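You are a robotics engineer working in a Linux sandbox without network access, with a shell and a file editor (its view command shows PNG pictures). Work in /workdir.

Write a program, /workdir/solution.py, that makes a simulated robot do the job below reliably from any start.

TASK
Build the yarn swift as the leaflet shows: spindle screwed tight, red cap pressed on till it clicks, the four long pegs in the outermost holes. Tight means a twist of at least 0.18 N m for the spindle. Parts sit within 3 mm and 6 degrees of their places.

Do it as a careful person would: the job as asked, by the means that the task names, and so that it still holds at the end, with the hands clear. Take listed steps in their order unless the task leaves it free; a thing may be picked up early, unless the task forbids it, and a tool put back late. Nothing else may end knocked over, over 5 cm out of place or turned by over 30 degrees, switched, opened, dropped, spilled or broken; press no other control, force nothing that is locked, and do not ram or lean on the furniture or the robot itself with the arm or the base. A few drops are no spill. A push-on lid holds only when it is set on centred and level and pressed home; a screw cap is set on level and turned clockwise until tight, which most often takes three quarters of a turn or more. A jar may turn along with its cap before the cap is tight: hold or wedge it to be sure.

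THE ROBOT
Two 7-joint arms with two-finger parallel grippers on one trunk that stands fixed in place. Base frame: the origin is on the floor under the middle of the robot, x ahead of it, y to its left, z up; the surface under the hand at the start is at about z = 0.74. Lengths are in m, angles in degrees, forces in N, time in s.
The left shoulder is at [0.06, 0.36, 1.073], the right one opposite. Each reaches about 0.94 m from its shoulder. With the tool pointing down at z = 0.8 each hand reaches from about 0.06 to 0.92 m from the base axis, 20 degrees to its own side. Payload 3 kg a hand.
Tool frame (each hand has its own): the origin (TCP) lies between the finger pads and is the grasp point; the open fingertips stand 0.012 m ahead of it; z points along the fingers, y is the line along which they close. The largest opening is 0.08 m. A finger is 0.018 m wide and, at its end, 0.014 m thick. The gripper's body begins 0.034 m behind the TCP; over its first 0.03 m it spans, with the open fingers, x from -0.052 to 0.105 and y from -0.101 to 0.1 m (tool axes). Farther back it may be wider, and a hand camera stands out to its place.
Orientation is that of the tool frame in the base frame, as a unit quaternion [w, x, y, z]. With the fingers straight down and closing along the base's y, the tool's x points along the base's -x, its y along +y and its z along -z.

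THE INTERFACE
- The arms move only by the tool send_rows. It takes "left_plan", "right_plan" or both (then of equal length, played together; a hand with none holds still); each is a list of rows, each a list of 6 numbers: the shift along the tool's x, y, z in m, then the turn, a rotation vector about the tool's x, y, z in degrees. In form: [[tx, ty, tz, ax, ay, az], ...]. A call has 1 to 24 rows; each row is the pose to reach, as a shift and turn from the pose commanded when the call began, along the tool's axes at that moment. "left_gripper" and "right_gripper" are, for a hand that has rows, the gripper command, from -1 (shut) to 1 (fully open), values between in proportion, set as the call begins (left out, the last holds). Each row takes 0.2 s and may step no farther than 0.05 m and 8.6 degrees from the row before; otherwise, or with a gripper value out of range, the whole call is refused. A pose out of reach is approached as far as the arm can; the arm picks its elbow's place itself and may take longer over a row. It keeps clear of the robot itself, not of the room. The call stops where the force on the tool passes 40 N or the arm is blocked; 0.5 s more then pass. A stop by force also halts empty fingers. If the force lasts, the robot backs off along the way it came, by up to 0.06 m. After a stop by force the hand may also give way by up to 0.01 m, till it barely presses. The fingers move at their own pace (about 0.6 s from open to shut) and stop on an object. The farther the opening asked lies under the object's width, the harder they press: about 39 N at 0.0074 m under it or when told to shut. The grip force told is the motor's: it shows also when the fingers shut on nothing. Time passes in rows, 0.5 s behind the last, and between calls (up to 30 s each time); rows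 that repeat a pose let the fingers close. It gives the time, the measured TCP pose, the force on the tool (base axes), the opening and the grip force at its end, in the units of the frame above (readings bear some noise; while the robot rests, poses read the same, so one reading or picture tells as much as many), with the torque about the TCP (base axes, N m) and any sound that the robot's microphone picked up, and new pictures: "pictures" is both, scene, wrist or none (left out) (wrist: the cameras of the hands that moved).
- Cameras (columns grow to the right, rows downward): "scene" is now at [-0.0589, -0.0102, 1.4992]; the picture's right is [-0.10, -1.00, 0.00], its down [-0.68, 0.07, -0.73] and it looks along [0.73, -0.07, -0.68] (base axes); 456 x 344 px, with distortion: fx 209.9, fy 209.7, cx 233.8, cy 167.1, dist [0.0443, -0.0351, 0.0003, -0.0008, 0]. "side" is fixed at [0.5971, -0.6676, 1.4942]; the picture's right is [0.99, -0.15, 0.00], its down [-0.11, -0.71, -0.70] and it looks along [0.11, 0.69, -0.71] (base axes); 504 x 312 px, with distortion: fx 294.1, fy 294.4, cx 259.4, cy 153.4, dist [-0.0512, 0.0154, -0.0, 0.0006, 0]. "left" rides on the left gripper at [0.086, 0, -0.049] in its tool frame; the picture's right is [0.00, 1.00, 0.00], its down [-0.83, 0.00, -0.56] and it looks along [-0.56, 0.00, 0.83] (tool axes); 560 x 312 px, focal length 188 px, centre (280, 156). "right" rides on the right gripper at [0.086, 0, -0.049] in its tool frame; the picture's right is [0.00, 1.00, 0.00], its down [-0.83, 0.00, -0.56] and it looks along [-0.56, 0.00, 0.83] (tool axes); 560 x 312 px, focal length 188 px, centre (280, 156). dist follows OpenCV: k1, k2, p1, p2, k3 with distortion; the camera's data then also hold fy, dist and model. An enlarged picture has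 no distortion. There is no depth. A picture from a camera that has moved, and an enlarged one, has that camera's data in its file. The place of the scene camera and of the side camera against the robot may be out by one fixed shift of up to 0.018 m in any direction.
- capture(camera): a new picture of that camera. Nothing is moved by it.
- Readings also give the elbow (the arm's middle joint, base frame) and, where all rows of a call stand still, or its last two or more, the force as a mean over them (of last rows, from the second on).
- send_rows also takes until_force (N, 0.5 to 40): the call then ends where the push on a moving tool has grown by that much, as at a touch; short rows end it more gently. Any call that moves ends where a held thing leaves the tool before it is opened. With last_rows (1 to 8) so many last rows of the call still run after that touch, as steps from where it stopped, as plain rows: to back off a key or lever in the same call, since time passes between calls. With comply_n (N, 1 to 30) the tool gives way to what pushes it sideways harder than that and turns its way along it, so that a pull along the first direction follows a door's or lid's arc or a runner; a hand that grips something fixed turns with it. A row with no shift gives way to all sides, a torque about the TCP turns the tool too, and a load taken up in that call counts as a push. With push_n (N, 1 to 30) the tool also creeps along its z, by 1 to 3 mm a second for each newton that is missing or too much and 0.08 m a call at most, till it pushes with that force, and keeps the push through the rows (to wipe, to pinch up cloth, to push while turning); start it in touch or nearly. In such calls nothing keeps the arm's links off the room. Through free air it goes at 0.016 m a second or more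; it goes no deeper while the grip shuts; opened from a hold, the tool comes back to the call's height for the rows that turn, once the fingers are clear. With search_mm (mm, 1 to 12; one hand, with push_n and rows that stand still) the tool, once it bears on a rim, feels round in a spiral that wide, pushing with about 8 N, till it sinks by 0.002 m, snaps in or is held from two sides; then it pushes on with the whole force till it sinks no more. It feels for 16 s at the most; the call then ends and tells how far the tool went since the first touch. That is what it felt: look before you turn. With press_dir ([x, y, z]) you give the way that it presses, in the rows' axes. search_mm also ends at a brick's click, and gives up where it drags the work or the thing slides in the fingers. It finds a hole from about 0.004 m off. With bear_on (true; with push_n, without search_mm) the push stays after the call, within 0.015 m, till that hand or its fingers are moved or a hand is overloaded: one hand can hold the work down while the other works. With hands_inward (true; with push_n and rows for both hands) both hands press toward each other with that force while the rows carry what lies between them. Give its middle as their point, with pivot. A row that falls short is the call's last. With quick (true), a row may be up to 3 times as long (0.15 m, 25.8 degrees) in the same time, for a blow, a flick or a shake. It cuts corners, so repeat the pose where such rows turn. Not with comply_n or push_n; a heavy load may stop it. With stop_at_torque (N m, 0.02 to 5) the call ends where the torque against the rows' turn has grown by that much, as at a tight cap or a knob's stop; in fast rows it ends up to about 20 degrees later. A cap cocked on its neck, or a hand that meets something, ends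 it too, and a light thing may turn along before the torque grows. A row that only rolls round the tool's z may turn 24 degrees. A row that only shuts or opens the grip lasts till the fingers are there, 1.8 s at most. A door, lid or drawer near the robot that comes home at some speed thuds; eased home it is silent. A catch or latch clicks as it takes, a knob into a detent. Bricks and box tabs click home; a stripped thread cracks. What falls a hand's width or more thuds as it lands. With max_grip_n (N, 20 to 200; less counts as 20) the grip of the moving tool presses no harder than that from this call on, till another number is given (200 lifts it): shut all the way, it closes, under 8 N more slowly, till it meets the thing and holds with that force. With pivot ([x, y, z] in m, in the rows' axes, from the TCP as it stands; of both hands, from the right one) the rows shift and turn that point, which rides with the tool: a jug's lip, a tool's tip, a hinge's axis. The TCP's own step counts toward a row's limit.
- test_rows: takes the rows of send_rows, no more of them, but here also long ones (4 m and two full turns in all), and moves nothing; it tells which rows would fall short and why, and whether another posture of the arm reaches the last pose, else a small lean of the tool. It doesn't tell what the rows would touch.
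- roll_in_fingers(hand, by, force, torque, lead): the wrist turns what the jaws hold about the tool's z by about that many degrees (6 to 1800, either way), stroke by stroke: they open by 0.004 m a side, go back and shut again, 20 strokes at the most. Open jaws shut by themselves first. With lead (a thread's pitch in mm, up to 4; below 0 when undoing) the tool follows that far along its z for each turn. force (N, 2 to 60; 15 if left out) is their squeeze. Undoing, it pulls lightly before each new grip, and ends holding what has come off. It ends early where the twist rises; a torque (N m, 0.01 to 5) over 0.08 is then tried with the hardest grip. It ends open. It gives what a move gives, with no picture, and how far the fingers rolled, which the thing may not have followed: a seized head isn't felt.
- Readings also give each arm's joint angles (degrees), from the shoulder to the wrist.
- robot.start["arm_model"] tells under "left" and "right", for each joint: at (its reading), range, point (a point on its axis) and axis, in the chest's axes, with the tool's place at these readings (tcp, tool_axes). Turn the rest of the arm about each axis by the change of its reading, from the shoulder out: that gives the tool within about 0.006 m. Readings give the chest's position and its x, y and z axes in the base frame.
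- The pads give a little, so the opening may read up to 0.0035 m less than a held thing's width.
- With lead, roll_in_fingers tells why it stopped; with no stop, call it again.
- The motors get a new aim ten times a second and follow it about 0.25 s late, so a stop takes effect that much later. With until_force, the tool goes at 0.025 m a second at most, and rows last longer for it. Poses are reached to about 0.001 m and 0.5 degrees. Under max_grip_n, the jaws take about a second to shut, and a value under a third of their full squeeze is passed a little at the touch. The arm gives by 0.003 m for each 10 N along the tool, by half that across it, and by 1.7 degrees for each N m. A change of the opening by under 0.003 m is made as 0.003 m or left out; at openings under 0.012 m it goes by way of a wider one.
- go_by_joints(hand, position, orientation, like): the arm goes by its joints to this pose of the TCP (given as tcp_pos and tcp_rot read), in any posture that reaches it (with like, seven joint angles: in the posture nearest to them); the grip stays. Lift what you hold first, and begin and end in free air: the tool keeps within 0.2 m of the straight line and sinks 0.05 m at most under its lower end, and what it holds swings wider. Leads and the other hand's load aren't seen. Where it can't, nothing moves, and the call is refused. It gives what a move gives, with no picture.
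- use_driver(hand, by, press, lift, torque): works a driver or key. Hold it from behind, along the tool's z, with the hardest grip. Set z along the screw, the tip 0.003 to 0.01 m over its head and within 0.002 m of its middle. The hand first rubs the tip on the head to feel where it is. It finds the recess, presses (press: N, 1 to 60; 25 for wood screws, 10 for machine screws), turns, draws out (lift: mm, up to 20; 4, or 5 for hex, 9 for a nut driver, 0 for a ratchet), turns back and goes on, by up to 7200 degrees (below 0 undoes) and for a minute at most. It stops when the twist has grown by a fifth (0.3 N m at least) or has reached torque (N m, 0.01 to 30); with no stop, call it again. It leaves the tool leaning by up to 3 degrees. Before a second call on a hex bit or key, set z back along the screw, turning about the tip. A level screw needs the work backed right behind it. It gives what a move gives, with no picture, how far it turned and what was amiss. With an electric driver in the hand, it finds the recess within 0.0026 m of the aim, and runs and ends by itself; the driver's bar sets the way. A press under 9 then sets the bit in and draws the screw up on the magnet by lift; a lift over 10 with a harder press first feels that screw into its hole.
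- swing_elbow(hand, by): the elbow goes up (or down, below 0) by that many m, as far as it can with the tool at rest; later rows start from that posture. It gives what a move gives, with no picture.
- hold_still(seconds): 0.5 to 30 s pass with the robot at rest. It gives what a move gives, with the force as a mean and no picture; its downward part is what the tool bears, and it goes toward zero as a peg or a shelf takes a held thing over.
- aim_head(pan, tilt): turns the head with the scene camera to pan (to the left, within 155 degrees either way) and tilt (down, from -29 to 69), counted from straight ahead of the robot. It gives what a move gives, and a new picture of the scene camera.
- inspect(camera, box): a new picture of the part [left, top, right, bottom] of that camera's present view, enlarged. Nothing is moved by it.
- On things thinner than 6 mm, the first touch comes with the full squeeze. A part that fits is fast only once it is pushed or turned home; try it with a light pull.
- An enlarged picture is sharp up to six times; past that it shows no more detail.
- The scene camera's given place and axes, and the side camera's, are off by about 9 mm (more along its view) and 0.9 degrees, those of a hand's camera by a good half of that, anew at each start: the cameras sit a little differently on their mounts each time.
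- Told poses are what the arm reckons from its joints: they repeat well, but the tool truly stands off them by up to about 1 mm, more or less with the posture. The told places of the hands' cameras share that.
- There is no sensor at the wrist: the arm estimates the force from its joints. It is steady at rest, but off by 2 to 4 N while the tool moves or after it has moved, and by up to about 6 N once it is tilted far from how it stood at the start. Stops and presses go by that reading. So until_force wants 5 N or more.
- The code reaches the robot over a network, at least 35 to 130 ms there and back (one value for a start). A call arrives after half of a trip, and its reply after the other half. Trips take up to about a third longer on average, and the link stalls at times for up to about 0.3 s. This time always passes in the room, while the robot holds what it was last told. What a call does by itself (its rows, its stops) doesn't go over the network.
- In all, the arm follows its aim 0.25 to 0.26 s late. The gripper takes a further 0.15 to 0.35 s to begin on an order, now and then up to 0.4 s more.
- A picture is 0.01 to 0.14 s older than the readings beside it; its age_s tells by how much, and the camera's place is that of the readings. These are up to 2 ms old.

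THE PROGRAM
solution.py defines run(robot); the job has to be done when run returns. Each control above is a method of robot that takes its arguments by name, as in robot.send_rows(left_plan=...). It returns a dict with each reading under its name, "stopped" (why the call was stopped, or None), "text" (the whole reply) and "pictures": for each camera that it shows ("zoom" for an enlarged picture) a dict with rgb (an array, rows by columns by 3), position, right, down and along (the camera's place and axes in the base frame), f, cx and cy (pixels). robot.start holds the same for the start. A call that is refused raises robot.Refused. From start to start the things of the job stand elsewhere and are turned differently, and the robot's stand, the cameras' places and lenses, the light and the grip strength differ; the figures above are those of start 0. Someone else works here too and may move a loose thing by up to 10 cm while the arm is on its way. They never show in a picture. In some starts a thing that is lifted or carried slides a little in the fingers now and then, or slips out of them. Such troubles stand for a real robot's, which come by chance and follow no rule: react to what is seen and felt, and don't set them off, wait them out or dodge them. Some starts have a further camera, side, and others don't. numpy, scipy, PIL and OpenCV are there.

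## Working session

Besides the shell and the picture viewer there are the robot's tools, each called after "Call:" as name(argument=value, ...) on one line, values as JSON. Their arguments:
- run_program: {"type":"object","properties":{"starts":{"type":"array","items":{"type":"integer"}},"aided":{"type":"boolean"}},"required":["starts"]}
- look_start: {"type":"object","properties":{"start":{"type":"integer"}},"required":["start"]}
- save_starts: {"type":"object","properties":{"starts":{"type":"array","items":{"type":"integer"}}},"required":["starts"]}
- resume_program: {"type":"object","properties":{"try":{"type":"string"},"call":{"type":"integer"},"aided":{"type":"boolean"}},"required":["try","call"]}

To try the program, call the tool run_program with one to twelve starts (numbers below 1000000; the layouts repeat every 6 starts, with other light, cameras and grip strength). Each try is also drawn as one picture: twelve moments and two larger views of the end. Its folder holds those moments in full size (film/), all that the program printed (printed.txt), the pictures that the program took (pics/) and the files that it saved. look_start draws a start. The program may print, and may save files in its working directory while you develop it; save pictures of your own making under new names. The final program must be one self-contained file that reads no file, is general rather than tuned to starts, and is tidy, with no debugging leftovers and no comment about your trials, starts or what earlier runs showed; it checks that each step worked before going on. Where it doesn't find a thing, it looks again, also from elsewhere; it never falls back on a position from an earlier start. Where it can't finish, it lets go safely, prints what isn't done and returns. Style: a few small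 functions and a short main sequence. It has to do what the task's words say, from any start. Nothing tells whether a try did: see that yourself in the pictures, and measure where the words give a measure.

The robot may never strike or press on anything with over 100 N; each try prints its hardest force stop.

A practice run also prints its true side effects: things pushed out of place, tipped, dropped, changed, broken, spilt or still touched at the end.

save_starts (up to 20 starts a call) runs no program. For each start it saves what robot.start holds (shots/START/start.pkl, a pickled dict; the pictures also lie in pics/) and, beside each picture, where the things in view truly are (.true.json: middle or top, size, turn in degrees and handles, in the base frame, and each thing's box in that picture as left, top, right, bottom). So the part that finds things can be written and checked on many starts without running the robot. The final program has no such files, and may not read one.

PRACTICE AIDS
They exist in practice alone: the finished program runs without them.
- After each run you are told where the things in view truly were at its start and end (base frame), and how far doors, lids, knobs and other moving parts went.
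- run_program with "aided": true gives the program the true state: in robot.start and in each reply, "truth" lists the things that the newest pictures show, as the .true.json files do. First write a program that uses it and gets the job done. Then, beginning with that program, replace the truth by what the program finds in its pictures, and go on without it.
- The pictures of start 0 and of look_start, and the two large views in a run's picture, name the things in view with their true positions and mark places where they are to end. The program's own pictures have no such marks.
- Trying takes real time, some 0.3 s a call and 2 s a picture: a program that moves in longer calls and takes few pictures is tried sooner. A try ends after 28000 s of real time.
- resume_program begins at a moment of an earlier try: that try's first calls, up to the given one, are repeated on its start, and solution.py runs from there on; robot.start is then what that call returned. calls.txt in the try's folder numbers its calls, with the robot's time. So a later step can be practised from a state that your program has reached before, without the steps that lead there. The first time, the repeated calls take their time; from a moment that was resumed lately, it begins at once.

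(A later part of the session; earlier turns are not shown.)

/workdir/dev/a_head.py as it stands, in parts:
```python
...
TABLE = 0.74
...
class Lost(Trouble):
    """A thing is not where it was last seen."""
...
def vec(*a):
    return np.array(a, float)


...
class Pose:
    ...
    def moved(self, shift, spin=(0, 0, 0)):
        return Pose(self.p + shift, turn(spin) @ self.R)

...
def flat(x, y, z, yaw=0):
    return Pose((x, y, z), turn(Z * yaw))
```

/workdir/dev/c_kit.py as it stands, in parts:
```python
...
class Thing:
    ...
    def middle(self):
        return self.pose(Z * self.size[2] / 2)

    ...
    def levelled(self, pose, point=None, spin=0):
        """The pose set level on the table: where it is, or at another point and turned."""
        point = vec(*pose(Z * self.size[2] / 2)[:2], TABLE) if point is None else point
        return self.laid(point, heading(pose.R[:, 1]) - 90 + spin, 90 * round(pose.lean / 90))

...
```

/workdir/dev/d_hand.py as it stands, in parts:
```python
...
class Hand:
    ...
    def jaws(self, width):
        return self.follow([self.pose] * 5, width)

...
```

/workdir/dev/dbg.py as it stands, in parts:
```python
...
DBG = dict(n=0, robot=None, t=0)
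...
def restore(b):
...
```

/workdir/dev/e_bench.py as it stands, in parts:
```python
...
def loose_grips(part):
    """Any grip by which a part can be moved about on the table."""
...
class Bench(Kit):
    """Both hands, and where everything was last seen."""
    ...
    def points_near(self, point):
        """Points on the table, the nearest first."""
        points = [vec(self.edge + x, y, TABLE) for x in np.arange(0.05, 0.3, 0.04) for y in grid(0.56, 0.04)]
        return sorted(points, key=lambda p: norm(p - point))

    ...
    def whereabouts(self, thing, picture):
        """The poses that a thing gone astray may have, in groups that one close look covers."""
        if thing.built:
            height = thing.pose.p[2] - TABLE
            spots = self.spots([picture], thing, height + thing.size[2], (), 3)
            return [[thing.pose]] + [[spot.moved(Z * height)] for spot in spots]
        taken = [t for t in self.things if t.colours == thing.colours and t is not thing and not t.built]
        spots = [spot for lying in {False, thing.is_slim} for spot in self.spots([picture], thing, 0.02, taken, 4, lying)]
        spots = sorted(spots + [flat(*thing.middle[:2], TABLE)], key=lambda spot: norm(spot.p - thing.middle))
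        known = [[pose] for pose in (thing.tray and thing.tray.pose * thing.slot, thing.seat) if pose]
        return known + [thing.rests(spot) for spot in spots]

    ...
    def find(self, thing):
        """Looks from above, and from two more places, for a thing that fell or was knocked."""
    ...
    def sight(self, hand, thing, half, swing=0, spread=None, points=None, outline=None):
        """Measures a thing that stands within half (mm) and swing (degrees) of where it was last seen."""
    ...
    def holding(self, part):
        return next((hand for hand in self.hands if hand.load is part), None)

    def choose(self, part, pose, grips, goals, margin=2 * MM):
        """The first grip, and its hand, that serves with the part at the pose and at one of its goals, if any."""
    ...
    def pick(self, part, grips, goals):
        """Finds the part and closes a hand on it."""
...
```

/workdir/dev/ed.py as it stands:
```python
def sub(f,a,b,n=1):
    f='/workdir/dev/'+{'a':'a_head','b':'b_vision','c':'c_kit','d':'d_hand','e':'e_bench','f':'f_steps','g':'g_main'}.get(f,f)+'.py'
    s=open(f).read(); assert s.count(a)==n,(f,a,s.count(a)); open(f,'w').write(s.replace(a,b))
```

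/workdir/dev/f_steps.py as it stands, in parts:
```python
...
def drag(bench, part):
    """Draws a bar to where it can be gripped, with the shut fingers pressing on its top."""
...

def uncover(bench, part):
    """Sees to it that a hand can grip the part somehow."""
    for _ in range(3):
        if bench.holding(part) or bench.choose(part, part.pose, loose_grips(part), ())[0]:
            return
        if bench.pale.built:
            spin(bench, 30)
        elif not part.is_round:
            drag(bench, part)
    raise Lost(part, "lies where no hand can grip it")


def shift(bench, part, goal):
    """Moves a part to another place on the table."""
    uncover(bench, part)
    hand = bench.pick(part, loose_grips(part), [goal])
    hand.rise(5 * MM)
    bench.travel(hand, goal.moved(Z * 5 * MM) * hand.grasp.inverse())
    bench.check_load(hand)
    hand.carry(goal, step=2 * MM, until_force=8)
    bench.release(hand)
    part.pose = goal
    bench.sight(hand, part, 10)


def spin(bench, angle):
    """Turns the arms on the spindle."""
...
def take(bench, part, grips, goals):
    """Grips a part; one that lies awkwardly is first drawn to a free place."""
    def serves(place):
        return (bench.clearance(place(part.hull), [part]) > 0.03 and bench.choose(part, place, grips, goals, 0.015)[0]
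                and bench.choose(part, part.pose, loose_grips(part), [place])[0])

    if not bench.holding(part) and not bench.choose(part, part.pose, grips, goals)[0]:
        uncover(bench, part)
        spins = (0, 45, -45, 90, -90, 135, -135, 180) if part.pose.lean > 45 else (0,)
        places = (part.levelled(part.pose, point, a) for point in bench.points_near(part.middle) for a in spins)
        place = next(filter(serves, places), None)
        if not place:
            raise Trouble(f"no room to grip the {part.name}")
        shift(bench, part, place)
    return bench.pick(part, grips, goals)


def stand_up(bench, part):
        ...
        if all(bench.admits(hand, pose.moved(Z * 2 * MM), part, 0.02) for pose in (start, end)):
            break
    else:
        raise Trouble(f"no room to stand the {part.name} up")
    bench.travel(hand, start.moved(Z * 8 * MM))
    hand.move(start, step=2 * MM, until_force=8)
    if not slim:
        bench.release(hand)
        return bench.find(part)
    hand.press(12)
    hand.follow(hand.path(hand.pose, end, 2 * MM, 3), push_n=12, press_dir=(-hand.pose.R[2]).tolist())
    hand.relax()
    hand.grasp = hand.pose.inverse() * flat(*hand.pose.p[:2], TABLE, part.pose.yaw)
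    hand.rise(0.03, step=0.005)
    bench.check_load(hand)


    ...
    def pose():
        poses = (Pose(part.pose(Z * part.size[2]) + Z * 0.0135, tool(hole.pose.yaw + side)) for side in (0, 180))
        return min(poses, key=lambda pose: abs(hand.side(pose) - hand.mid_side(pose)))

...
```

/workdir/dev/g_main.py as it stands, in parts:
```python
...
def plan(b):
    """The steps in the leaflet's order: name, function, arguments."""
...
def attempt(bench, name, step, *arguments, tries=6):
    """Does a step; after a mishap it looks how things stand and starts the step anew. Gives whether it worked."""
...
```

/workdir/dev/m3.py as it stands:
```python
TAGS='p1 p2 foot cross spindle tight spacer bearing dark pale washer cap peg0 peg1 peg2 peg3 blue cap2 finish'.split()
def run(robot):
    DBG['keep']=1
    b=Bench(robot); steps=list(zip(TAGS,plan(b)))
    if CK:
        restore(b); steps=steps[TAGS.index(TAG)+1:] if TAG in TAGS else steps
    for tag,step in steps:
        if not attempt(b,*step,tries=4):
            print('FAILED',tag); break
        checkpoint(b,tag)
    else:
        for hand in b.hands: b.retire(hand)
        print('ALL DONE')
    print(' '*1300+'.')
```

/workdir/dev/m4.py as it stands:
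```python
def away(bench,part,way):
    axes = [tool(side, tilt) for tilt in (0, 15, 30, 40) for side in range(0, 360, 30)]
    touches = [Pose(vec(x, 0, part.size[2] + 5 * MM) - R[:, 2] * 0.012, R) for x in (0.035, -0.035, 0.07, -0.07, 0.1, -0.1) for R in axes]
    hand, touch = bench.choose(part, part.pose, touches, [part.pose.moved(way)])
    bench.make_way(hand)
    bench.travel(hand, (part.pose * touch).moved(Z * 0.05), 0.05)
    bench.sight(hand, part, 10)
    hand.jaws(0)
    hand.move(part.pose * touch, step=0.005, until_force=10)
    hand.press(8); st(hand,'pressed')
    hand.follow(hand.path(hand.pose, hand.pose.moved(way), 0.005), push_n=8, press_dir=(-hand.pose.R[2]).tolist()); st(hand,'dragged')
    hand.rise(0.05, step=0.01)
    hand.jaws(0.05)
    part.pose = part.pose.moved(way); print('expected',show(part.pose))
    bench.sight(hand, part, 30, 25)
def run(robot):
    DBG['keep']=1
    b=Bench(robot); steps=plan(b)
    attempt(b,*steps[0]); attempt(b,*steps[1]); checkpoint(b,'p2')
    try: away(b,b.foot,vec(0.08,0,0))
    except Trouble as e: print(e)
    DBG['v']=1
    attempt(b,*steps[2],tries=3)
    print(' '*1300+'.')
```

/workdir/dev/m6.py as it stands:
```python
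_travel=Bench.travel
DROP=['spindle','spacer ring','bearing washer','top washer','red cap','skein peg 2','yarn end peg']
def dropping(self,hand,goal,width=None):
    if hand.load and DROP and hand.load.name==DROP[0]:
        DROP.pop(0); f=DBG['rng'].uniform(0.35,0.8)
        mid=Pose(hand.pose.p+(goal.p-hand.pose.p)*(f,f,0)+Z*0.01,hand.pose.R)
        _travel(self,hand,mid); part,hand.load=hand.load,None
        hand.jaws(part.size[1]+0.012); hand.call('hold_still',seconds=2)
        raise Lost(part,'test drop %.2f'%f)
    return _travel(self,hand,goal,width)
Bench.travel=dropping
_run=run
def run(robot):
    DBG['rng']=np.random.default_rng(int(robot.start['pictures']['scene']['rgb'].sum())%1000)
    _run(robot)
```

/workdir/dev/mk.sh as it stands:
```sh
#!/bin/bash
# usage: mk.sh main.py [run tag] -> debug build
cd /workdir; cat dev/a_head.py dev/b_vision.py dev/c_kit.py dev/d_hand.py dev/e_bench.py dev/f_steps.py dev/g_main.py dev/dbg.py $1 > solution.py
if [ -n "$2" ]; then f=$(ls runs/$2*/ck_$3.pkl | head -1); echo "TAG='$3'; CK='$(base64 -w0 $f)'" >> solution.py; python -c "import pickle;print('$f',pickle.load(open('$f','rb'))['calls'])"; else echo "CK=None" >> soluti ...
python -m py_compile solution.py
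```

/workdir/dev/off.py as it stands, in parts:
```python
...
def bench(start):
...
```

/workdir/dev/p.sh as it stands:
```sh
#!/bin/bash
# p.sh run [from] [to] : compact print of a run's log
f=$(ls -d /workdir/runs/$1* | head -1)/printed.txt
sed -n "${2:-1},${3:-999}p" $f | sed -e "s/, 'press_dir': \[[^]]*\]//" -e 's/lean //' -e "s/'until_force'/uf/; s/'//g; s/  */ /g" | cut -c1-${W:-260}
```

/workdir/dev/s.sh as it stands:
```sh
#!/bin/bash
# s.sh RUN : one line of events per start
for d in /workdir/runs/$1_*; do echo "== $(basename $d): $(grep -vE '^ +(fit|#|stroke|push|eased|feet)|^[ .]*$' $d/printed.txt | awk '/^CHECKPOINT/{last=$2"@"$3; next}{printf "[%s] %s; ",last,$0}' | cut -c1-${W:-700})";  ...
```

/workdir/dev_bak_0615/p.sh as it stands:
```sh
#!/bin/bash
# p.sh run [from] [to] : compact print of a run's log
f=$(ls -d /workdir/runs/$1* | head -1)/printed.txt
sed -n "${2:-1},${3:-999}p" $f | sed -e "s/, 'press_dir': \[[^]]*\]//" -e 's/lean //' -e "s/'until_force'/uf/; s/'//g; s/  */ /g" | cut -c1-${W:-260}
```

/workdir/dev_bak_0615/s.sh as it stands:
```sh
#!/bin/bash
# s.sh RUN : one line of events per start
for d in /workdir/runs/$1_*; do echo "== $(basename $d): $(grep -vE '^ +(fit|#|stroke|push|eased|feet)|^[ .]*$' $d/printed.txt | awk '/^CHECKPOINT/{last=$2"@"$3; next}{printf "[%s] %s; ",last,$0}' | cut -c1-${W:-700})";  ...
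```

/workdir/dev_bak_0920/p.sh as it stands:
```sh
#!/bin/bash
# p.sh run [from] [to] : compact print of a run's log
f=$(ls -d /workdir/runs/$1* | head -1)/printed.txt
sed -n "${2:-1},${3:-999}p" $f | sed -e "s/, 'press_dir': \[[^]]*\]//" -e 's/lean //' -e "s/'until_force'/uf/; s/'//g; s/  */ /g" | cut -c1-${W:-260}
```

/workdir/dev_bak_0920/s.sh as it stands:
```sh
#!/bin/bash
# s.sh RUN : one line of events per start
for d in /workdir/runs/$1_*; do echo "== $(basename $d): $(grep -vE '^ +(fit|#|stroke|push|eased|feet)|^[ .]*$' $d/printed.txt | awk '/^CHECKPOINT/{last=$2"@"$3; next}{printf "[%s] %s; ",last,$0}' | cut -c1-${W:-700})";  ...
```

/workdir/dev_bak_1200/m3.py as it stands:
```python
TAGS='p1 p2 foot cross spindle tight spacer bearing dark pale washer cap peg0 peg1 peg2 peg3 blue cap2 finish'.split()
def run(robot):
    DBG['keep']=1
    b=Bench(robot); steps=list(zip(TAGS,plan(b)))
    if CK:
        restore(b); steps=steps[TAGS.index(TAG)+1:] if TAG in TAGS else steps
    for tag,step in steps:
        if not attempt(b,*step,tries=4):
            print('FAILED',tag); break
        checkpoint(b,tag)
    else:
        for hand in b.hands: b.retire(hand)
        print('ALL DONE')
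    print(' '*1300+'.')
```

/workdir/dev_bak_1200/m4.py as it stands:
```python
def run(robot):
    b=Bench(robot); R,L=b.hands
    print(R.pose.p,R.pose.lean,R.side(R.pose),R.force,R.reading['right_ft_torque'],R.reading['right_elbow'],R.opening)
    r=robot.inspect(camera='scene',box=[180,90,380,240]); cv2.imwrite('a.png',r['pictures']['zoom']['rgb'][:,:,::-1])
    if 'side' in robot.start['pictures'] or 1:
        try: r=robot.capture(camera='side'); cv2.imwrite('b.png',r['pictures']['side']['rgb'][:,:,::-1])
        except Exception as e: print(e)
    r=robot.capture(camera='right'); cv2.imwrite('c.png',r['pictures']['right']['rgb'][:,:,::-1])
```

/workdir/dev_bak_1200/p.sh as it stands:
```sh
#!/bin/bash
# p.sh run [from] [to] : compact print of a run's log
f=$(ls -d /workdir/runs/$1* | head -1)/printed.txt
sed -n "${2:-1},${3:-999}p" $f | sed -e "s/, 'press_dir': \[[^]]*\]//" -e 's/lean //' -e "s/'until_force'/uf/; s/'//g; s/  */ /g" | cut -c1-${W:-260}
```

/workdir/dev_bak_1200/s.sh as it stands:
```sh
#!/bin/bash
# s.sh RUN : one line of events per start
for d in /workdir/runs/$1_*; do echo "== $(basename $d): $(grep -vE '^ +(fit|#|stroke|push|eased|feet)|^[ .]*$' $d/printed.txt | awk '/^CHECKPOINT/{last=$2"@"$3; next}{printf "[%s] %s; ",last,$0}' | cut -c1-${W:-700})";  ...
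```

```bash
cd /workdir; W=200 dev/p.sh 055 16 48
```

```text
 fit 12 held dark arm q=0.88 (0.6390 -0.4401 0.7458 yaw 89.99 0.25) true [0.639, -0.44] bot 0.745 yaw -90.0 tilt 0
 fit 13 dark arm q=0.98 (0.6389 -0.4401 0.7396 yaw 90.33 0.07) true [0.639, -0.44] bot 0.740 yaw -90.0 tilt 0
CHECKPOINT p2 49
 fit 14 swift foot q=0.94 (0.8331 -0.0047 0.7402 yaw 115.96 0.09) true [0.833, -0.005] bot 0.740 yaw -64.0 tilt 0
 #57 t=115 l p=[0.7958 0.0622 0.7759] F=[-2.7 0.6 7.5] T=[0.09, -0.14, 0.14] op=0.0000 pressed
 #58 t=118 l p=[0.8758 0.0623 0.7758] F=[-3.4 0.2 7.2] T=[-0.03, -0.34, -0.14] op=0.0000 dragged
expected (0.9131 -0.0047 0.7402 yaw 115.96 0.09)
 fit 15 swift foot q=0.15 (0.8820 -0.0103 0.7403 yaw 92.77 0.09) true [0.859, -0.011] bot 0.740 yaw -99.0 tilt 0
the swift foot is not seen where it should be
 #62 t=125 l p=[0.8769 0.0629 0.8248] F=[-0.3 -0.1 -1.6] T=[-0.1, -0.24, -0.06] op=0.0504 {} []
 fit 16 swift foot q=0.09 (0.9020 -0.0050 0.7402 yaw 115.73 0.09) true [0.859, -0.011] bot 0.740 yaw -99.0 tilt 0
swift foot: the swift foot is not seen where it should be
CHECKPOINT trouble63 63
 #64 t=129 r p=[ 0.5995 -0.3595 1.0399] F=[-1.9 -0.1 -2.9] T=[-0.04, -0.4, 0.05] op=0.0798 {} []
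 #65 t=133 l p=[0.6004 0.3609 1.0395] F=[-0.7 -0.1 1. ] T=[0.24, 0.0, 0.08] op=0.0801 {} []
 fit 17 parts board q=0.98 (0.8126 -0.3109 0.7390 yaw -79.25 0.13) true [0.813, -0.311] bot 0.740 yaw -79.0 tilt 0 [0.98]
 fit 18 dark arm q=0.99 (0.6382 -0.4394 0.7395 yaw 90.43 0.04) true [0.639, -0.44] bot 0.740 yaw -90.0 tilt 0 [0.99]
 fit 19 pale arm q=0.80 (0.5743 -0.4392 0.7398 yaw 90.03 0.35) true [0.575, -0.44] bot 0.740 yaw -90.0 tilt 0 [0.80]
 fit 20 pale arm q=0.78 (0.5742 -0.4393 0.7398 yaw 90.02 0.58) true [0.575, -0.44] bot 0.740 yaw -90.0 tilt 0 [0.78]
 fit 21 pale arm q=0.28 (0.6989 0.1963 0.7382 yaw 6.01 0.20) true [0.575, -0.44] bot 0.740 yaw -90.0 tilt 0 [0.28]
 fit 22 peg holder q=0.85 (0.8055 0.3315 0.7410 yaw 33.46 0.55) true [0.804, 0.33] bot 0.740 yaw -56.0 tilt 0 [0.85, 0.40, 0.66]
 fit 23 cross foot q=0.15 (0.8720 -0.0297 0.7398 yaw 105.61 0.26) true [0.805, 0.184] bot 0.740 yaw 7.0 tilt 0 [0.07, 0.14, 0.15]
 fit 24 cross foot q=0.87 (0.8062 0.1856 0.7402 yaw 6.67 0.20) true [0.805, 0.184] bot 0.740 yaw 7.0 tilt 0 [0.47, 0.48, 0.87]
 fit 25 swift foot q=0.97 (0.8597 -0.0090 0.7376 yaw 81.24 0.27) true [0.859, -0.011] bot 0.740 yaw -99.0 tilt 0 [0.56, 0.97, 0.82]
 fit 26 cross foot q=0.87 (0.8061 0.1858 0.7404 yaw 6.64 0.16) true [0.805, 0.184] bot 0.740 yaw 7.0 tilt 0 [0.49, 0.44, 0.87]
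 fit 27 peg holder q=0.90 (0.8056 0.3315 0.7409 yaw 33.46 0.54) true [0.804, 0.33] bot 0.740 yaw -56.0 tilt 0 [0.90, 0.43, 0.62]
swift foot: no way to grip the swift foot
CHECKPOINT trouble78 78
 #79 t=154 r p=[ 0.54 -0.1401 1.041 ] F=[-1.9 0.8 -3.4] T=[-0.02, -0.37, 0.04] op=0.0798 {} []
 #80 t=155 l p=[0.5993 0.3616 1.0395] F=[0.4 1.2 0.4] T=[-0.03, 0.11, -0.11] op=0.0801 {hand: left, position: [0.5996, 0.3613, 1.0397], orientation: [0.001, 0.946, -0.003, 0.326], like: [np.float64(-0
 #81 t=158 l p=[0.5402 0.1393 1.0396] F=[-0.6 -0.1 0.8] T=[0.2, 0.07, -0.05] op=0.0801 {} []
 fit 28 parts board q=0.98 (0.8132 -0.3114 0.7384 yaw -79.28 0.05) true [0.813, -0.311] bot 0.740 yaw -79.0 tilt 0 [0.98]
 fit 29 dark arm q=0.95 (0.6386 -0.4396 0.7391 yaw 90.42 0.26) true [0.639, -0.44] bot 0.740 yaw -90.0 tilt 0 [0.95]
```

```bash
cd /workdir; cat > /tmp/e3.py <<'E'
exec(open('/workdir/dev/ed.py').read())
sub('f','''    hand.jaws(0.05)
    part.pose = part.pose.moved(way)
    bench.sight(hand, part, 30, 25)
''','''    bench.find(part)
''')
sub('f','''    uncover(bench, part)
    hand = bench.pick(part, loose_grips(part), [goal])
''','''    hand = take(bench, part, loose_grips(part), [goal])
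''')
sub('f','''        spins = (0, 45, -45, 90, -90, 135, -135, 180) if part.pose.lean > 45 else (0,)
        places = (part.levelled(part.pose, point, a) for point in bench.points_near(part.middle) for a in spins)
        place = next(filter(serves, places), None)
''','''    if not bench.holding(part) and not bench.choose(part, part.pose, grips, goals)[0]:
        spins = (0,) if part.is_round and part.pose.lean < 45 else (0, 45, -45, 90, -90, 135, -135, 180)
        places = (part.levelled(part.pose, point, a) for point in bench.points_near(part.middle) for a in spins)
        place = next(filter(serves, places), None)
''')
sub('f','''    if not bench.holding(part) and not bench.choose(part, part.pose, grips, goals)[0]:
        uncover(bench, part)
    if not bench.holding(part) and not bench.choose(part, part.pose, grips, goals)[0]:
''','''    def within_reach(grips, goals=()):
        return bench.holding(part) or bench.choose(part, part.pose, grips, goals)[0]

    for _ in range(3):
        if within_reach(grips, goals) or within_reach(loose_grips(part)):
            break
        if bench.pale.built:
            spin(bench, 30)
        elif not part.is_round:
            drag(bench, part)
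    else:
        raise Lost(part, "lies where no hand can grip it")
    if not within_reach(grips, goals):
''')
s=open('/workdir/dev/f_steps.py').read()
a=s.index('def uncover('); b=s.index('def shift(')
open('/workdir/dev/f_steps.py','w').write(s[:a]+s[b:])
E
python /tmp/e3.py; sed -i 's/    part.pose = part.pose.moved(way); print.*/    bench.find(part)/; /bench.sight(hand, part, 30, 25)/d; /DBG\[.v.\]=1/d' dev/m4.py
cat >> dev/m4.py <<'E'
def run(robot):
    DBG['keep']=1
    b=Bench(robot); steps=plan(b); restore(b)
    try: away(b,b.foot,vec(0.08,0,0)); away(b,b.foot,vec(0.05,0,0))
    except (Trouble,AttributeError) as e: print(e)
    attempt(b,*steps[2],tries=3)
    print(' '*1300+'.')
E
dev/mk.sh dev/m4.py 055 p2
```

```text
runs/055_start2/ck_p2.pkl 49
```

Call:
resume_program(try="055_start2", call=49, aided=true)

```text
start 2: the program ran to its end; ended at 203 s after 46 calls; force stops 0; side effects: none; picture: runs/056_start2/film.png
truly, at the start (base frame, m): swift foot middle [0.833, -0.005, 0.75], turned -64.0 degrees; cross foot middle [0.805, 0.184, 0.75], turned 7.0 degrees; spacer ring middle [0.837, -0.251, 0.777], turned -79.0 degrees; bearing washer middle [0.849, -0.314, 0.774], turned -79.0 degrees; top washer middle [0.86, -0.368, 0.774], turned -79.0 degrees; dark swift arm middle [0.666, -0.098, 0.748], turned -86.0 degrees; pale swift arm middle [0.592, -0.12, 0.748], turned -92.0 degrees; skein peg middle [0.767, 0.305, 0.798], turned -56.0 degrees; skein peg middle [0.804, 0.33, 0.798], turned -56.0 degrees; skein peg middle [0.842, 0.355, 0.798], turned -56.0 degrees; skein peg middle [0.879, 0.38, 0.798], turned -56.0 degrees; yarn end peg middle [0.729, 0.28, 0.773], turned -56.0 degrees; spindle middle [0.771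, -0.278, 0.786], turned -79.0 degrees; spindle cap middle [0.786, -0.357, 0.776], turned -79.0 degrees; parts board middle [0.813, -0.311, 0.758], turned -79.0 degrees
truly, at the end (base frame, m): swift foot middle [0.673, -0.03, 0.75], turned -90.0 degrees; cross foot middle [0.805, 0.184, 0.75], turned 7.0 degrees; spacer ring middle [0.837, -0.251, 0.777], turned -79.0 degrees; bearing washer middle [0.849, -0.314, 0.774], turned -79.0 degrees; top washer middle [0.86, -0.368, 0.774], turned -79.0 degrees; dark swift arm middle [0.639, -0.44, 0.748], turned -90.0 degrees; pale swift arm middle [0.575, -0.44, 0.748], turned -90.0 degrees; skein peg middle [0.767, 0.305, 0.798], turned -56.0 degrees; skein peg middle [0.804, 0.33, 0.798], turned -56.0 degrees; skein peg middle [0.842, 0.355, 0.798], turned -56.0 degrees; skein peg middle [0.879, 0.38, 0.798], turned -56.0 degrees; yarn end peg middle [0.729, 0.28, 0.773], turned -56.0 degrees; spindle middle [0.771, -0.278, 0.786], turned -79.0 degrees; spindle cap middle [0.786, -0.357, 0.776], turned -79.0 degrees; peg holder middle [0.804, 0.33, 0.75], turned -56.0 degrees; parts board middle [0.813, -0.311, 0.758], turned -79.0 degrees

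   #57 t=114 l p=[0.7966 0.0624 0.776 ] F=[ 0.2 -0.2  6.4] T=[0.0, -0.03, 0.03] op=0.0000 pressed
   #58 t=118 l p=[0.8761 0.0629 0.7759] F=[-3.7 -0.3  8.1] T=[-0.19, -0.04, -0.03] op=0.0000 dragged
  fit 2 swift foot q=0.20 (0.8545 -0.0137 0.7410 yaw 1.36 lean 1.45) true [0.873, -0.013] bot 0.740 yaw -88.0 tilt 0 find
  fit 3 swift foot q=0.99 (0.8716 -0.0133 0.7394 yaw 91.91 lean 0.25) true [0.873, -0.013] bot 0.740 yaw -88.0 tilt 0 find
'NoneType' object has no attribute 'p'
  fit 4 swift foot q=0.99 (0.8735 -0.0125 0.7405 yaw 91.77 lean 0.22) true [0.873, -0.013] bot 0.740 yaw -88.0 tilt 0
  fit 5 swift foot q=0.15 (0.8485 0.0165 0.7417 yaw 3.08 lean 0.58) true [0.825, 0.015] bot 0.740 yaw -86.0 tilt 0 find
  fit 6 swift foot q=0.96 (0.8253 0.0153 0.7394 yaw 93.59 lean 0.43) true [0.825, 0.015] bot 0.740 yaw -86.0 tilt 0 find
  fit 7 swift foot q=0.99 (0.8262 0.0159 0.7406 yaw 93.44 lean 0.08) true [0.825, 0.015] bot 0.740 yaw -86.0 tilt 0
  fit 8 held swift foot q=0.99 (0.6737 -0.0297 0.7447 yaw 89.68 lean 0.34) true [0.673, -0.03] bot 0.744 yaw -90.0 tilt 0
  fit 9 swift foot q=0.99 (0.6739 -0.0296 0.7404 yaw 89.64 lean 0.07) true [0.673, -0.03] bot 0.740 yaw -90.0 tilt 0
                                                                                                                                                                                                                                                                                                                                                                                                                                                                                                                                                                                                                                                                                                                                                                                                                                                                                                                                                                                                                                                                                                                                                                                                                                                   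                                                                                                 .
```

```bash
cd /workdir; W=170 dev/p.sh 056 1 48
```

```text
 fit 1 swift foot q=0.95 (0.8335 -0.0047 0.7404 yaw 115.96 0.04) true [0.833, -0.005] bot 0.740 yaw -64.0 tilt 0
 #57 t=114 l p=[0.7966 0.0624 0.776 ] F=[ 0.2 -0.2 6.4] T=[0.0, -0.03, 0.03] op=0.0000 pressed
 #58 t=118 l p=[0.8761 0.0629 0.7759] F=[-3.7 -0.3 8.1] T=[-0.19, -0.04, -0.03] op=0.0000 dragged
 fit 2 swift foot q=0.20 (0.8545 -0.0137 0.7410 yaw 1.36 1.45) true [0.873, -0.013] bot 0.740 yaw -88.0 tilt 0 find
 fit 3 swift foot q=0.99 (0.8716 -0.0133 0.7394 yaw 91.91 0.25) true [0.873, -0.013] bot 0.740 yaw -88.0 tilt 0 find
NoneType object has no attribute p
 fit 4 swift foot q=0.99 (0.8735 -0.0125 0.7405 yaw 91.77 0.22) true [0.873, -0.013] bot 0.740 yaw -88.0 tilt 0
 fit 5 swift foot q=0.15 (0.8485 0.0165 0.7417 yaw 3.08 0.58) true [0.825, 0.015] bot 0.740 yaw -86.0 tilt 0 find
 fit 6 swift foot q=0.96 (0.8253 0.0153 0.7394 yaw 93.59 0.43) true [0.825, 0.015] bot 0.740 yaw -86.0 tilt 0 find
 fit 7 swift foot q=0.99 (0.8262 0.0159 0.7406 yaw 93.44 0.08) true [0.825, 0.015] bot 0.740 yaw -86.0 tilt 0
 fit 8 held swift foot q=0.99 (0.6737 -0.0297 0.7447 yaw 89.68 0.34) true [0.673, -0.03] bot 0.744 yaw -90.0 tilt 0
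 fit 9 swift foot q=0.99 (0.6739 -0.0296 0.7404 yaw 89.64 0.07) true [0.673, -0.03] bot 0.740 yaw -90.0 tilt 0
 .
```

```bash
cd /workdir; python - <<'E'
exec(open('/workdir/dev/ed.py').read())
sub('e','spots + [flat(*thing.middle[:2], TABLE)]','spots + [flat(*thing.middle[:2], TABLE, thing.pose.yaw)]')
E
cat dev/m3.py dev/m6.py > dev/m7.py; dev/mk.sh dev/m7.py
```

```text
(no output)
```

Call:
run_program(starts=[2,3,4,5], aided=true)

```text
start 2: the program ran to its end; ended at 1052 s after 639 calls; force stops 0; side effects: none; picture: runs/057_start2/film.png
truly, at the start (base frame, m): swift foot middle [0.833, -0.005, 0.75], turned -64.0 degrees; cross foot middle [0.805, 0.184, 0.75], turned 7.0 degrees; spacer ring middle [0.837, -0.251, 0.777], turned -79.0 degrees; bearing washer middle [0.849, -0.314, 0.774], turned -79.0 degrees; top washer middle [0.86, -0.368, 0.774], turned -79.0 degrees; dark swift arm middle [0.666, -0.098, 0.748], turned -86.0 degrees; pale swift arm middle [0.592, -0.12, 0.748], turned -92.0 degrees; skein peg middle [0.767, 0.305, 0.798], turned -56.0 degrees; skein peg middle [0.804, 0.33, 0.798], turned -56.0 degrees; skein peg middle [0.842, 0.355, 0.798], turned -56.0 degrees; skein peg middle [0.879, 0.38, 0.798], turned -56.0 degrees; yarn end peg middle [0.729, 0.28, 0.773], turned -56.0 degrees; spindle middle [0.771, -0.278, 0.786], turned -79.0 degrees; spindle cap middle [0.786, -0.357, 0.776], turned -79.0 degrees; parts board middle [0.813, -0.311, 0.758], turned -79.0 degrees
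truly, at the end (base frame, m): swift foot middle [0.684, -0.02, 0.75], turned -108.0 degrees; cross foot middle [0.684, -0.02, 0.75], turned -18.0 degrees; spacer ring middle [0.685, -0.02, 0.781], turned -81.0 degrees; bearing washer middle [0.684, -0.02, 0.788], turned -75.0 degrees; top washer middle [0.679, -0.121, 0.753], turned -97.0 degrees; dark swift arm middle [0.684, -0.02, 0.799], turned -63.0 degrees; pale swift arm middle [0.684, -0.02, 0.799], turned 28.0 degrees; skein peg middle [0.767, 0.305, 0.798], turned -56.0 degrees; skein peg middle [0.804, 0.33, 0.798], turned -56.0 degrees; skein peg middle [0.842, 0.355, 0.798], turned -56.0 degrees; skein peg middle [0.879, 0.38, 0.798], turned -56.0 degrees; yarn end peg middle [0.729, 0.28, 0.773], turned -56.0 degrees; spindle middle [0.684, -0.02, 0.782], turned -103.0 degrees; spindle cap middle [0.786, -0.357, 0.776], turned -79.0 degrees; parts board middle [0.813, -0.311, 0.758], turned -79.0 degrees; peg holder middle [0.804, 0.33, 0.75], turned -56.0 degrees
 -0.1272 0.7567 yaw -9.11 lean 27.14) true [0.679, -0.121] bot 0.736 yaw -97.0 tilt 61 find
  fit 158 top washer q=0.00 (0.6690 -0.0480 0.7400 yaw 0.00 lean 0.00) true [0.679, -0.121] bot 0.736 yaw -97.0 tilt 61 find
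  fit 159 top washer q=0.37 (0.8654 -0.3661 0.7636 yaw -88.84 lean 0.22) true [0.679, -0.121] bot 0.736 yaw -97.0 tilt 61 find
  fit 160 top washer q=0.36 (0.8642 -0.3662 0.7639 yaw -68.32 lean 0.96) true [0.679, -0.121] bot 0.736 yaw -97.0 tilt 61 find
  fit 161 top washer q=0.19 (0.6693 -0.0647 0.8064 yaw -18.37 lean 12.84) true [0.679, -0.121] bot 0.736 yaw -97.0 tilt 61 find
  fit 162 top washer q=0.33 (0.6818 -0.0113 0.8071 yaw -20.58 lean 0.93) true [0.679, -0.121] bot 0.736 yaw -97.0 tilt 61 find
  fit 163 top washer q=0.33 (0.6416 -0.0157 0.7400 yaw -21.39 lean 0.36) true [0.679, -0.121] bot 0.736 yaw -97.0 tilt 61 find
  fit 164 top washer q=0.28 (0.7105 0.0187 0.7400 yaw 18.54 lean 0.77) true [0.679, -0.121] bot 0.736 yaw -97.0 tilt 61 find
  fit 165 top washer q=0.29 (0.8615 -0.3672 0.7719 yaw -79.23 lean 0.01) true [0.679, -0.121] bot 0.736 yaw -97.0 tilt 61
top washer: the top washer is not seen where it should be
CHECKPOINT trouble639 639
FAILED washer
                                                                                                                                                                                                                                                                                                                                                                                                                                                                                                                                                                                                                                                                                                                                                                                                                                                                                                                                                                                                                                                                                                                                                                                                                                                                                                                                                    .

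start 3: the program ran to its end; ended at 911 s after 434 calls; force stops 0; side effects: none; picture: runs/057_start3/film.png
truly, at the start (base frame, m): swift foot middle [0.815, 0.003, 0.75], turned -55.0 degrees; cross foot middle [0.802, 0.193, 0.75], turned 9.0 degrees; spacer ring middle [0.862, -0.242, 0.777], turned -100.0 degrees; bearing washer middle [0.851, -0.306, 0.774], turned -100.0 degrees; top washer middle [0.841, -0.36, 0.774], turned -100.0 degrees; dark swift arm middle [0.681, -0.11, 0.748], turned -89.0 degrees; pale swift arm middle [0.621, -0.006, 0.748], turned -90.0 degrees; skein peg middle [0.642, 0.313, 0.798], turned -100.0 degrees; skein peg middle [0.686, 0.305, 0.798], turned -100.0 degrees; skein peg middle [0.73, 0.297, 0.798], turned -100.0 degrees; skein peg middle [0.775, 0.289, 0.798], turned -100.0 degrees; yarn end peg middle [0.597, 0.321, 0.773], turned -100.0 degrees; spindle middle [0.79, -0.245, 0.786], turned -100.0 degrees; spindle cap middle [0.777, -0.324, 0.776], turned -100.0 degrees; peg holder middle [0.686, 0.305, 0.75], turned -100.0 degrees
truly, at the end (base frame, m): swift foot middle [0.668, -0.02, 0.75], turned -172.0 degrees; cross foot middle [0.668, -0.02, 0.75], turned -82.0 degrees; spacer ring middle [0.862, -0.242, 0.777], turned -100.0 degrees; bearing washer middle [0.851, -0.306, 0.774], turned -100.0 degrees; top washer middle [0.841, -0.36, 0.774], turned -100.0 degrees; dark swift arm middle [0.64, -0.439, 0.748], turned -91.0 degrees; pale swift arm middle [0.575, -0.439, 0.748], turned -90.0 degrees; skein peg middle [0.642, 0.313, 0.798], turned -100.0 degrees; skein peg middle [0.686, 0.305, 0.798], turned -100.0 degrees; skein peg middle [0.73, 0.297, 0.798], turned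 -100.0 degrees; skein peg middle [0.775, 0.289, 0.798], turned -100.0 degrees; yarn end peg middle [0.597, 0.321, 0.773], turned -100.0 degrees; spindle middle [0.668, -0.02, 0.782], turned 158.0 degrees; spindle cap middle [0.777, -0.324, 0.776], turned -100.0 degrees; parts board middle [0.818, -0.291, 0.758], turned -100.0 degrees; peg holder middle [0.686, 0.305, 0.75], turned -100.0 degrees
 lean 0.07) true [0.818, -0.291] bot 0.740 yaw -100.0 tilt 0 ['0.03']
  fit 82 dark arm q=0.96 (0.6418 -0.4427 0.7432 yaw 89.53 lean 0.57) true [0.64, -0.439] bot 0.740 yaw -91.0 tilt 0 ['0.96']
  fit 83 pale arm q=0.95 (0.5767 -0.4422 0.7438 yaw 89.91 lean 0.45) true [0.575, -0.439] bot 0.740 yaw -90.0 tilt 0 ['0.95']
  fit 84 peg holder q=0.91 (0.6862 0.3072 0.7407 yaw -10.27 lean 0.63) true [0.686, 0.305] bot 0.740 yaw -100.0 tilt 0 ['0.91']
  fit 85 cross foot q=0.36 (0.6656 -0.0222 0.7402 yaw -53.25 lean 0.41) true [0.667, -0.017] bot 0.740 yaw -56.0 tilt 0 find
  fit 86 cross foot q=0.69 (0.6686 -0.0202 0.7403 yaw 124.49 lean 0.46) true [0.667, -0.017] bot 0.740 yaw -56.0 tilt 0 find
  fit 87 cross foot q=0.96 (0.6670 -0.0192 0.7397 yaw -55.31 lean 0.23) true [0.667, -0.017] bot 0.740 yaw -56.0 tilt 0
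   stroke 4.0 [ 0.6663 -0.0177  0.7978]
  fit 88 cross foot q=0.95 (0.6691 -0.0225 0.7402 yaw -58.08 lean 0.50) true [0.668, -0.021] bot 0.740 yaw -58.0 tilt 0
  fit 89 cross foot q=0.19 (0.6761 -0.0216 0.7402 yaw -77.69 lean 0.50) true [0.668, -0.02] bot 0.740 yaw -82.0 tilt 0
spindle tight: the cross foot is not seen where it should be
CHECKPOINT trouble433 433
FAILED tight
                                                                                                                                                                                                                                                                                                                                                                                                                                                                                                                                                                                                                                                                                                                                                                                                                                                                                                                                                                                                                                                                                                                                                                                                                                                                                                                                                    .

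start 4: the program ran to its end; ended at 901 s after 459 calls; force stops 0; side effects: none; picture: runs/057_start4/film.png
truly, at the start (base frame, m): swift foot middle [0.823, -0.053, 0.75], turned -99.0 degrees; cross foot middle [0.89, 0.205, 0.75], turned 1.0 degrees; spacer ring middle [0.846, -0.272, 0.777], turned -96.0 degrees; bearing washer middle [0.84, -0.336, 0.774], turned -96.0 degrees; top washer middle [0.834, -0.391, 0.774], turned -96.0 degrees; dark swift arm middle [0.68, -0.06, 0.748], turned -90.0 degrees; pale swift arm middle [0.622, -0.028, 0.748], turned -93.0 degrees; skein peg middle [0.66, 0.312, 0.798], turned -91.0 degrees; skein peg middle [0.705, 0.311, 0.798], turned -91.0 degrees; skein peg middle [0.75, 0.31, 0.798], turned -91.0 degrees; skein peg middle [0.795, 0.309, 0.798], turned -91.0 degrees; yarn end peg middle [0.615, 0.312, 0.773], turned -91.0 degrees; spindle middle [0.775, -0.279, 0.786], turned -96.0 degrees; spindle cap middle [0.767, -0.359, 0.776], turned -96.0 degrees; peg holder middle [0.705, 0.311, 0.75], turned -91.0 degrees; parts board middle [0.806, -0.323, 0.758], turned -96.0 degrees
truly, at the end (base frame, m): swift foot middle [0.685, -0.012, 0.75], turned -93.0 degrees; cross foot middle [0.685, -0.012, 0.75], turned -3.0 degrees; spacer ring middle [0.685, -0.013, 0.781], turned -85.0 degrees; bearing washer middle [0.768, -0.198, 0.742], turned -96.0 degrees; top washer middle [0.834, -0.391, 0.774], turned -96.0 degrees; dark swift arm middle [0.641, -0.44, 0.748], turned -90.0 degrees; pale swift arm middle [0.571, -0.44, 0.748], turned -90.0 degrees; skein peg middle [0.66, 0.312, 0.798], turned -91.0 degrees; skein peg middle [0.705, 0.311, 0.798], turned -91.0 degrees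; skein peg middle [0.75, 0.31, 0.798], turned -91.0 degrees; skein peg middle [0.795, 0.309, 0.798], turned -91.0 degrees; yarn end peg middle [0.615, 0.312, 0.773], turned -91.0 degrees; spindle middle [0.685, -0.012, 0.782], turned -113.0 degrees; spindle cap middle [0.767, -0.359, 0.776], turned -96.0 degrees; parts board middle [0.806, -0.323, 0.758], turned -96.0 degrees; leaflet middle [1.055, -0.084, 0.873], turned -85.0 degrees
0.8055 -0.3221 0.7397 yaw -95.86 lean 0.29) true [0.806, -0.323] bot 0.740 yaw -96.0 tilt 0 ['0.99']
  fit 95 dark arm q=0.99 (0.6408 -0.4399 0.7397 yaw 89.76 lean 0.15) true [0.641, -0.44] bot 0.740 yaw -90.0 tilt 0 ['0.99']
  fit 96 pale arm q=0.75 (0.5707 -0.4395 0.7405 yaw 90.34 lean 1.60) true [0.571, -0.44] bot 0.740 yaw -90.0 tilt 0 ['0.75']
  fit 97 pale arm q=0.75 (0.5706 -0.4395 0.7403 yaw 90.34 lean 1.81) true [0.571, -0.44] bot 0.740 yaw -90.0 tilt 0 ['0.75']
  fit 98 peg holder q=0.82 (0.7038 0.3113 0.7394 yaw -1.19 lean 1.44) true [0.705, 0.311] bot 0.740 yaw -91.0 tilt 0 ['0.82']
  fit 99 peg holder q=0.88 (0.7038 0.3113 0.7395 yaw -1.21 lean 1.45) true [0.705, 0.311] bot 0.740 yaw -91.0 tilt 0 ['0.88']
  fit 100 cross foot q=0.91 (0.6850 -0.0121 0.7405 yaw -3.34 lean 0.43) true [0.685, -0.012] bot 0.740 yaw -3.0 tilt 0 find
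  fit 101 bearing washer q=0.95 (0.7686 -0.1971 0.7387 yaw -96.00 lean 2.04) true [0.768, -0.198] bot 0.740 yaw -96.0 tilt 0 find
  fit 102 bearing washer q=0.95 (0.7685 -0.1979 0.7395 yaw -95.91 lean 0.05) true [0.768, -0.198] bot 0.740 yaw -96.0 tilt 0
bearing washer: no way to grip the bearing washer
CHECKPOINT trouble458 458
FAILED bearing
                                                                                                                                                                                                                                                                                                                                                                                                                                                                                                                                                                                                                                                                                                                                                                                                                                                                                                                                                                                                                                                                                                                                                                                                                                                                                                                                                    .

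start 5: the program ran to its end; ended at 444 s after 253 calls; force stops 0; side effects: swift spindle is still touched; picture: runs/057_start5/film.png
truly, at the start (base frame, m): swift foot middle [0.769, -0.048, 0.75], turned -91.0 degrees; cross foot middle [0.85, 0.182, 0.75], turned 1.0 degrees; spacer ring middle [0.822, -0.296, 0.777], turned -60.0 degrees; bearing washer middle [0.855, -0.352, 0.774], turned -60.0 degrees; top washer middle [0.883, -0.399, 0.774], turned -60.0 degrees; dark swift arm middle [0.664, -0.003, 0.748], turned -89.0 degrees; pale swift arm middle [0.601, -0.059, 0.748], turned -88.0 degrees; skein peg middle [0.766, 0.336, 0.798], turned -102.0 degrees; skein peg middle [0.81, 0.326, 0.798], turned -102.0 degrees; skein peg middle [0.854, 0.317, 0.798], turned -102.0 degrees; skein peg middle [0.898, 0.307, 0.798], turned -102.0 degrees; yarn end peg middle [0.722, 0.345, 0.773], turned -102.0 degrees; spindle middle [0.769, -0.344, 0.786], turned -60.0 degrees; spindle cap middle [0.809, -0.413, 0.776], turned -60.0 degrees; peg holder middle [0.81, 0.326, 0.75], turned -102.0 degrees
truly, at the end (base frame, m): swift foot middle [0.679, -0.018, 0.75], turned -91.0 degrees; cross foot middle [0.679, -0.018, 0.75], turned -1.0 degrees; spacer ring middle [0.822, -0.296, 0.777], turned -60.0 degrees; bearing washer middle [0.855, -0.352, 0.774], turned -60.0 degrees; top washer middle [0.883, -0.399, 0.774], turned -60.0 degrees; dark swift arm middle [0.636, -0.441, 0.748], turned -90.0 degrees; pale swift arm middle [0.571, -0.441, 0.748], turned -90.0 degrees; skein peg middle [0.766, 0.336, 0.798], turned -102.0 degrees; skein peg middle [0.81, 0.326, 0.798], turned -102.0 degrees; skein peg middle [0.854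, 0.317, 0.798], turned -102.0 degrees; skein peg middle [0.898, 0.307, 0.798], turned -102.0 degrees; yarn end peg middle [0.722, 0.345, 0.773], turned -102.0 degrees; spindle middle [0.581, -0.039, 0.8], turned -6.0 degrees; spindle cap middle [0.809, -0.413, 0.776], turned -60.0 degrees; parts board middle [0.819, -0.361, 0.758], turned -60.0 degrees; peg holder middle [0.81, 0.326, 0.75], turned -102.0 degrees
rue [0.716, -0.232] bot 0.734 yaw 23.0 tilt 90 find
  fit 102 spindle q=0.56 (0.7006 -0.1947 0.7554 yaw -67.37 lean 89.78) true [0.716, -0.232] bot 0.734 yaw 23.0 tilt 90
  fit 103 held spindle q=0.43 (0.6212 -0.1031 0.7606 yaw -159.19 lean 89.08) true [0.582, -0.121] bot 0.738 yaw -67.0 tilt 90
  fit 104 held spindle q=0.61 (0.5960 -0.1137 0.8046 yaw 23.50 lean 126.14) true [0.582, -0.121] bot 0.738 yaw -67.0 tilt 90 wide
   #237 t=408 r p=[ 0.5747 -0.1228  0.7597] F=[ 0.1 -0.7 -0.5] T=[0.13, -0.1, -0.01] op=0.0067 {'until_force': 8} ['stopped in row 4 (right hand): touch']
  fit 105 spindle q=0.65 (0.6162 -0.0998 0.7551 yaw -157.14 lean 89.93) true [0.579, -0.116] bot 0.736 yaw -67.0 tilt 90
  fit 106 spindle q=0.69 (0.6161 -0.1004 0.7549 yaw -157.68 lean 89.90) true [0.579, -0.116] bot 0.736 yaw -67.0 tilt 90
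  fit 107 held spindle q=0.59 (0.6159 -0.1009 0.7848 yaw 21.92 lean 90.63) true [0.579, -0.116] bot 0.766 yaw -68.0 tilt 90
   #253 t=444 l p=[ 0.5811 -0.039   0.8208] F=[-0.2  2.8  2.5] T=[-0.27, -0.04, 0.09] op=0.0076 {'until_force': 12} ['stopped in row 5 (left hand): touch']
spindle set in: the left hand was stopped on its way
CHECKPOINT trouble253 253
FAILED spindle
                                                                                                                                                                                                                                                                                                                                                                                                                                                                                                                                                                                                                                                                                                                                                                                                                                                                                                                                                                                                                                                                                                                                                                                                                                                                                                                                                    .
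```

```bash
cd /workdir; W=1800 dev/s.sh 057
```

```text
== 057_start2: []    calibrate 0.98; []    calibrate 0.98; []    calibrate 0.98; []    calibrate 0.97; [p2@49] swift foot: the swift foot is not seen where it should be; [cross@108] spindle set in: the spindle test drop 0.38; [tight@264] spacer ring: the spacer ring test drop 0.65; [spacer@343] bearing washer: the bearing washer test drop 0.40; [pale@504] top washer: the top washer test drop 0.76; [trouble515@515] top washer: the top washer is not seen where it should be; [trouble558@558] top washer: the top washer is not seen where it should be; [trouble600@600] top washer: the top washer is not seen where it should be; [trouble639@639] FAILED washer; 
== 057_start3: []    calibrate 0.97; []    calibrate 0.98; []    calibrate 0.97; []    calibrate 0.99; [p1@34] clear the dark arm away: the dark arm slipped out of the fingers; [cross@112] spindle set in: the spindle test drop 0.46; [spindle@180] spindle tight: the cross foot is not seen where it should be; [trouble306@306] spindle tight: the cross foot is not seen where it should be; [trouble347@347] spindle tight: the cross foot is not seen where it should be; [trouble389@389] spindle tight: the cross foot is not seen where it should be; [trouble433@433] FAILED tight; 
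== 057_start4: []    calibrate 0.97; []    calibrate 0.97; []    calibrate 0.96; []    calibrate 0.95; [p1@34] clear the dark arm away: the dark arm slipped out of the fingers; [foot@90] cross foot: the cross foot does not go into the lap; [cross@142] spindle set in: the spindle test drop 0.78; [tight@303] spacer ring: the spacer ring test drop 0.70; [spacer@381] bearing washer: the bearing washer test drop 0.41; [trouble394@394] bearing washer: no way to grip the bearing washer; [trouble417@417] bearing washer: the bearing washer lies where no hand can grip it; [trouble434@434] bearing washer: no way to grip the bearing washer; [trouble458@458] FAILED bearing; 
== 057_start5: []    calibrate 0.95; []    calibrate 0.92; []    calibrate 0.97; []    calibrate 0.98; [cross@87] spindle set in: the spindle test drop 0.63; [trouble99@99] spindle set in: the spindle is not seen where it should be; [trouble152@152] spindle set in: the spindle is not seen where it should be; [trouble205@205] spindle set in: the left hand was stopped on its way; [trouble253@253] FAILED spindle; 
```

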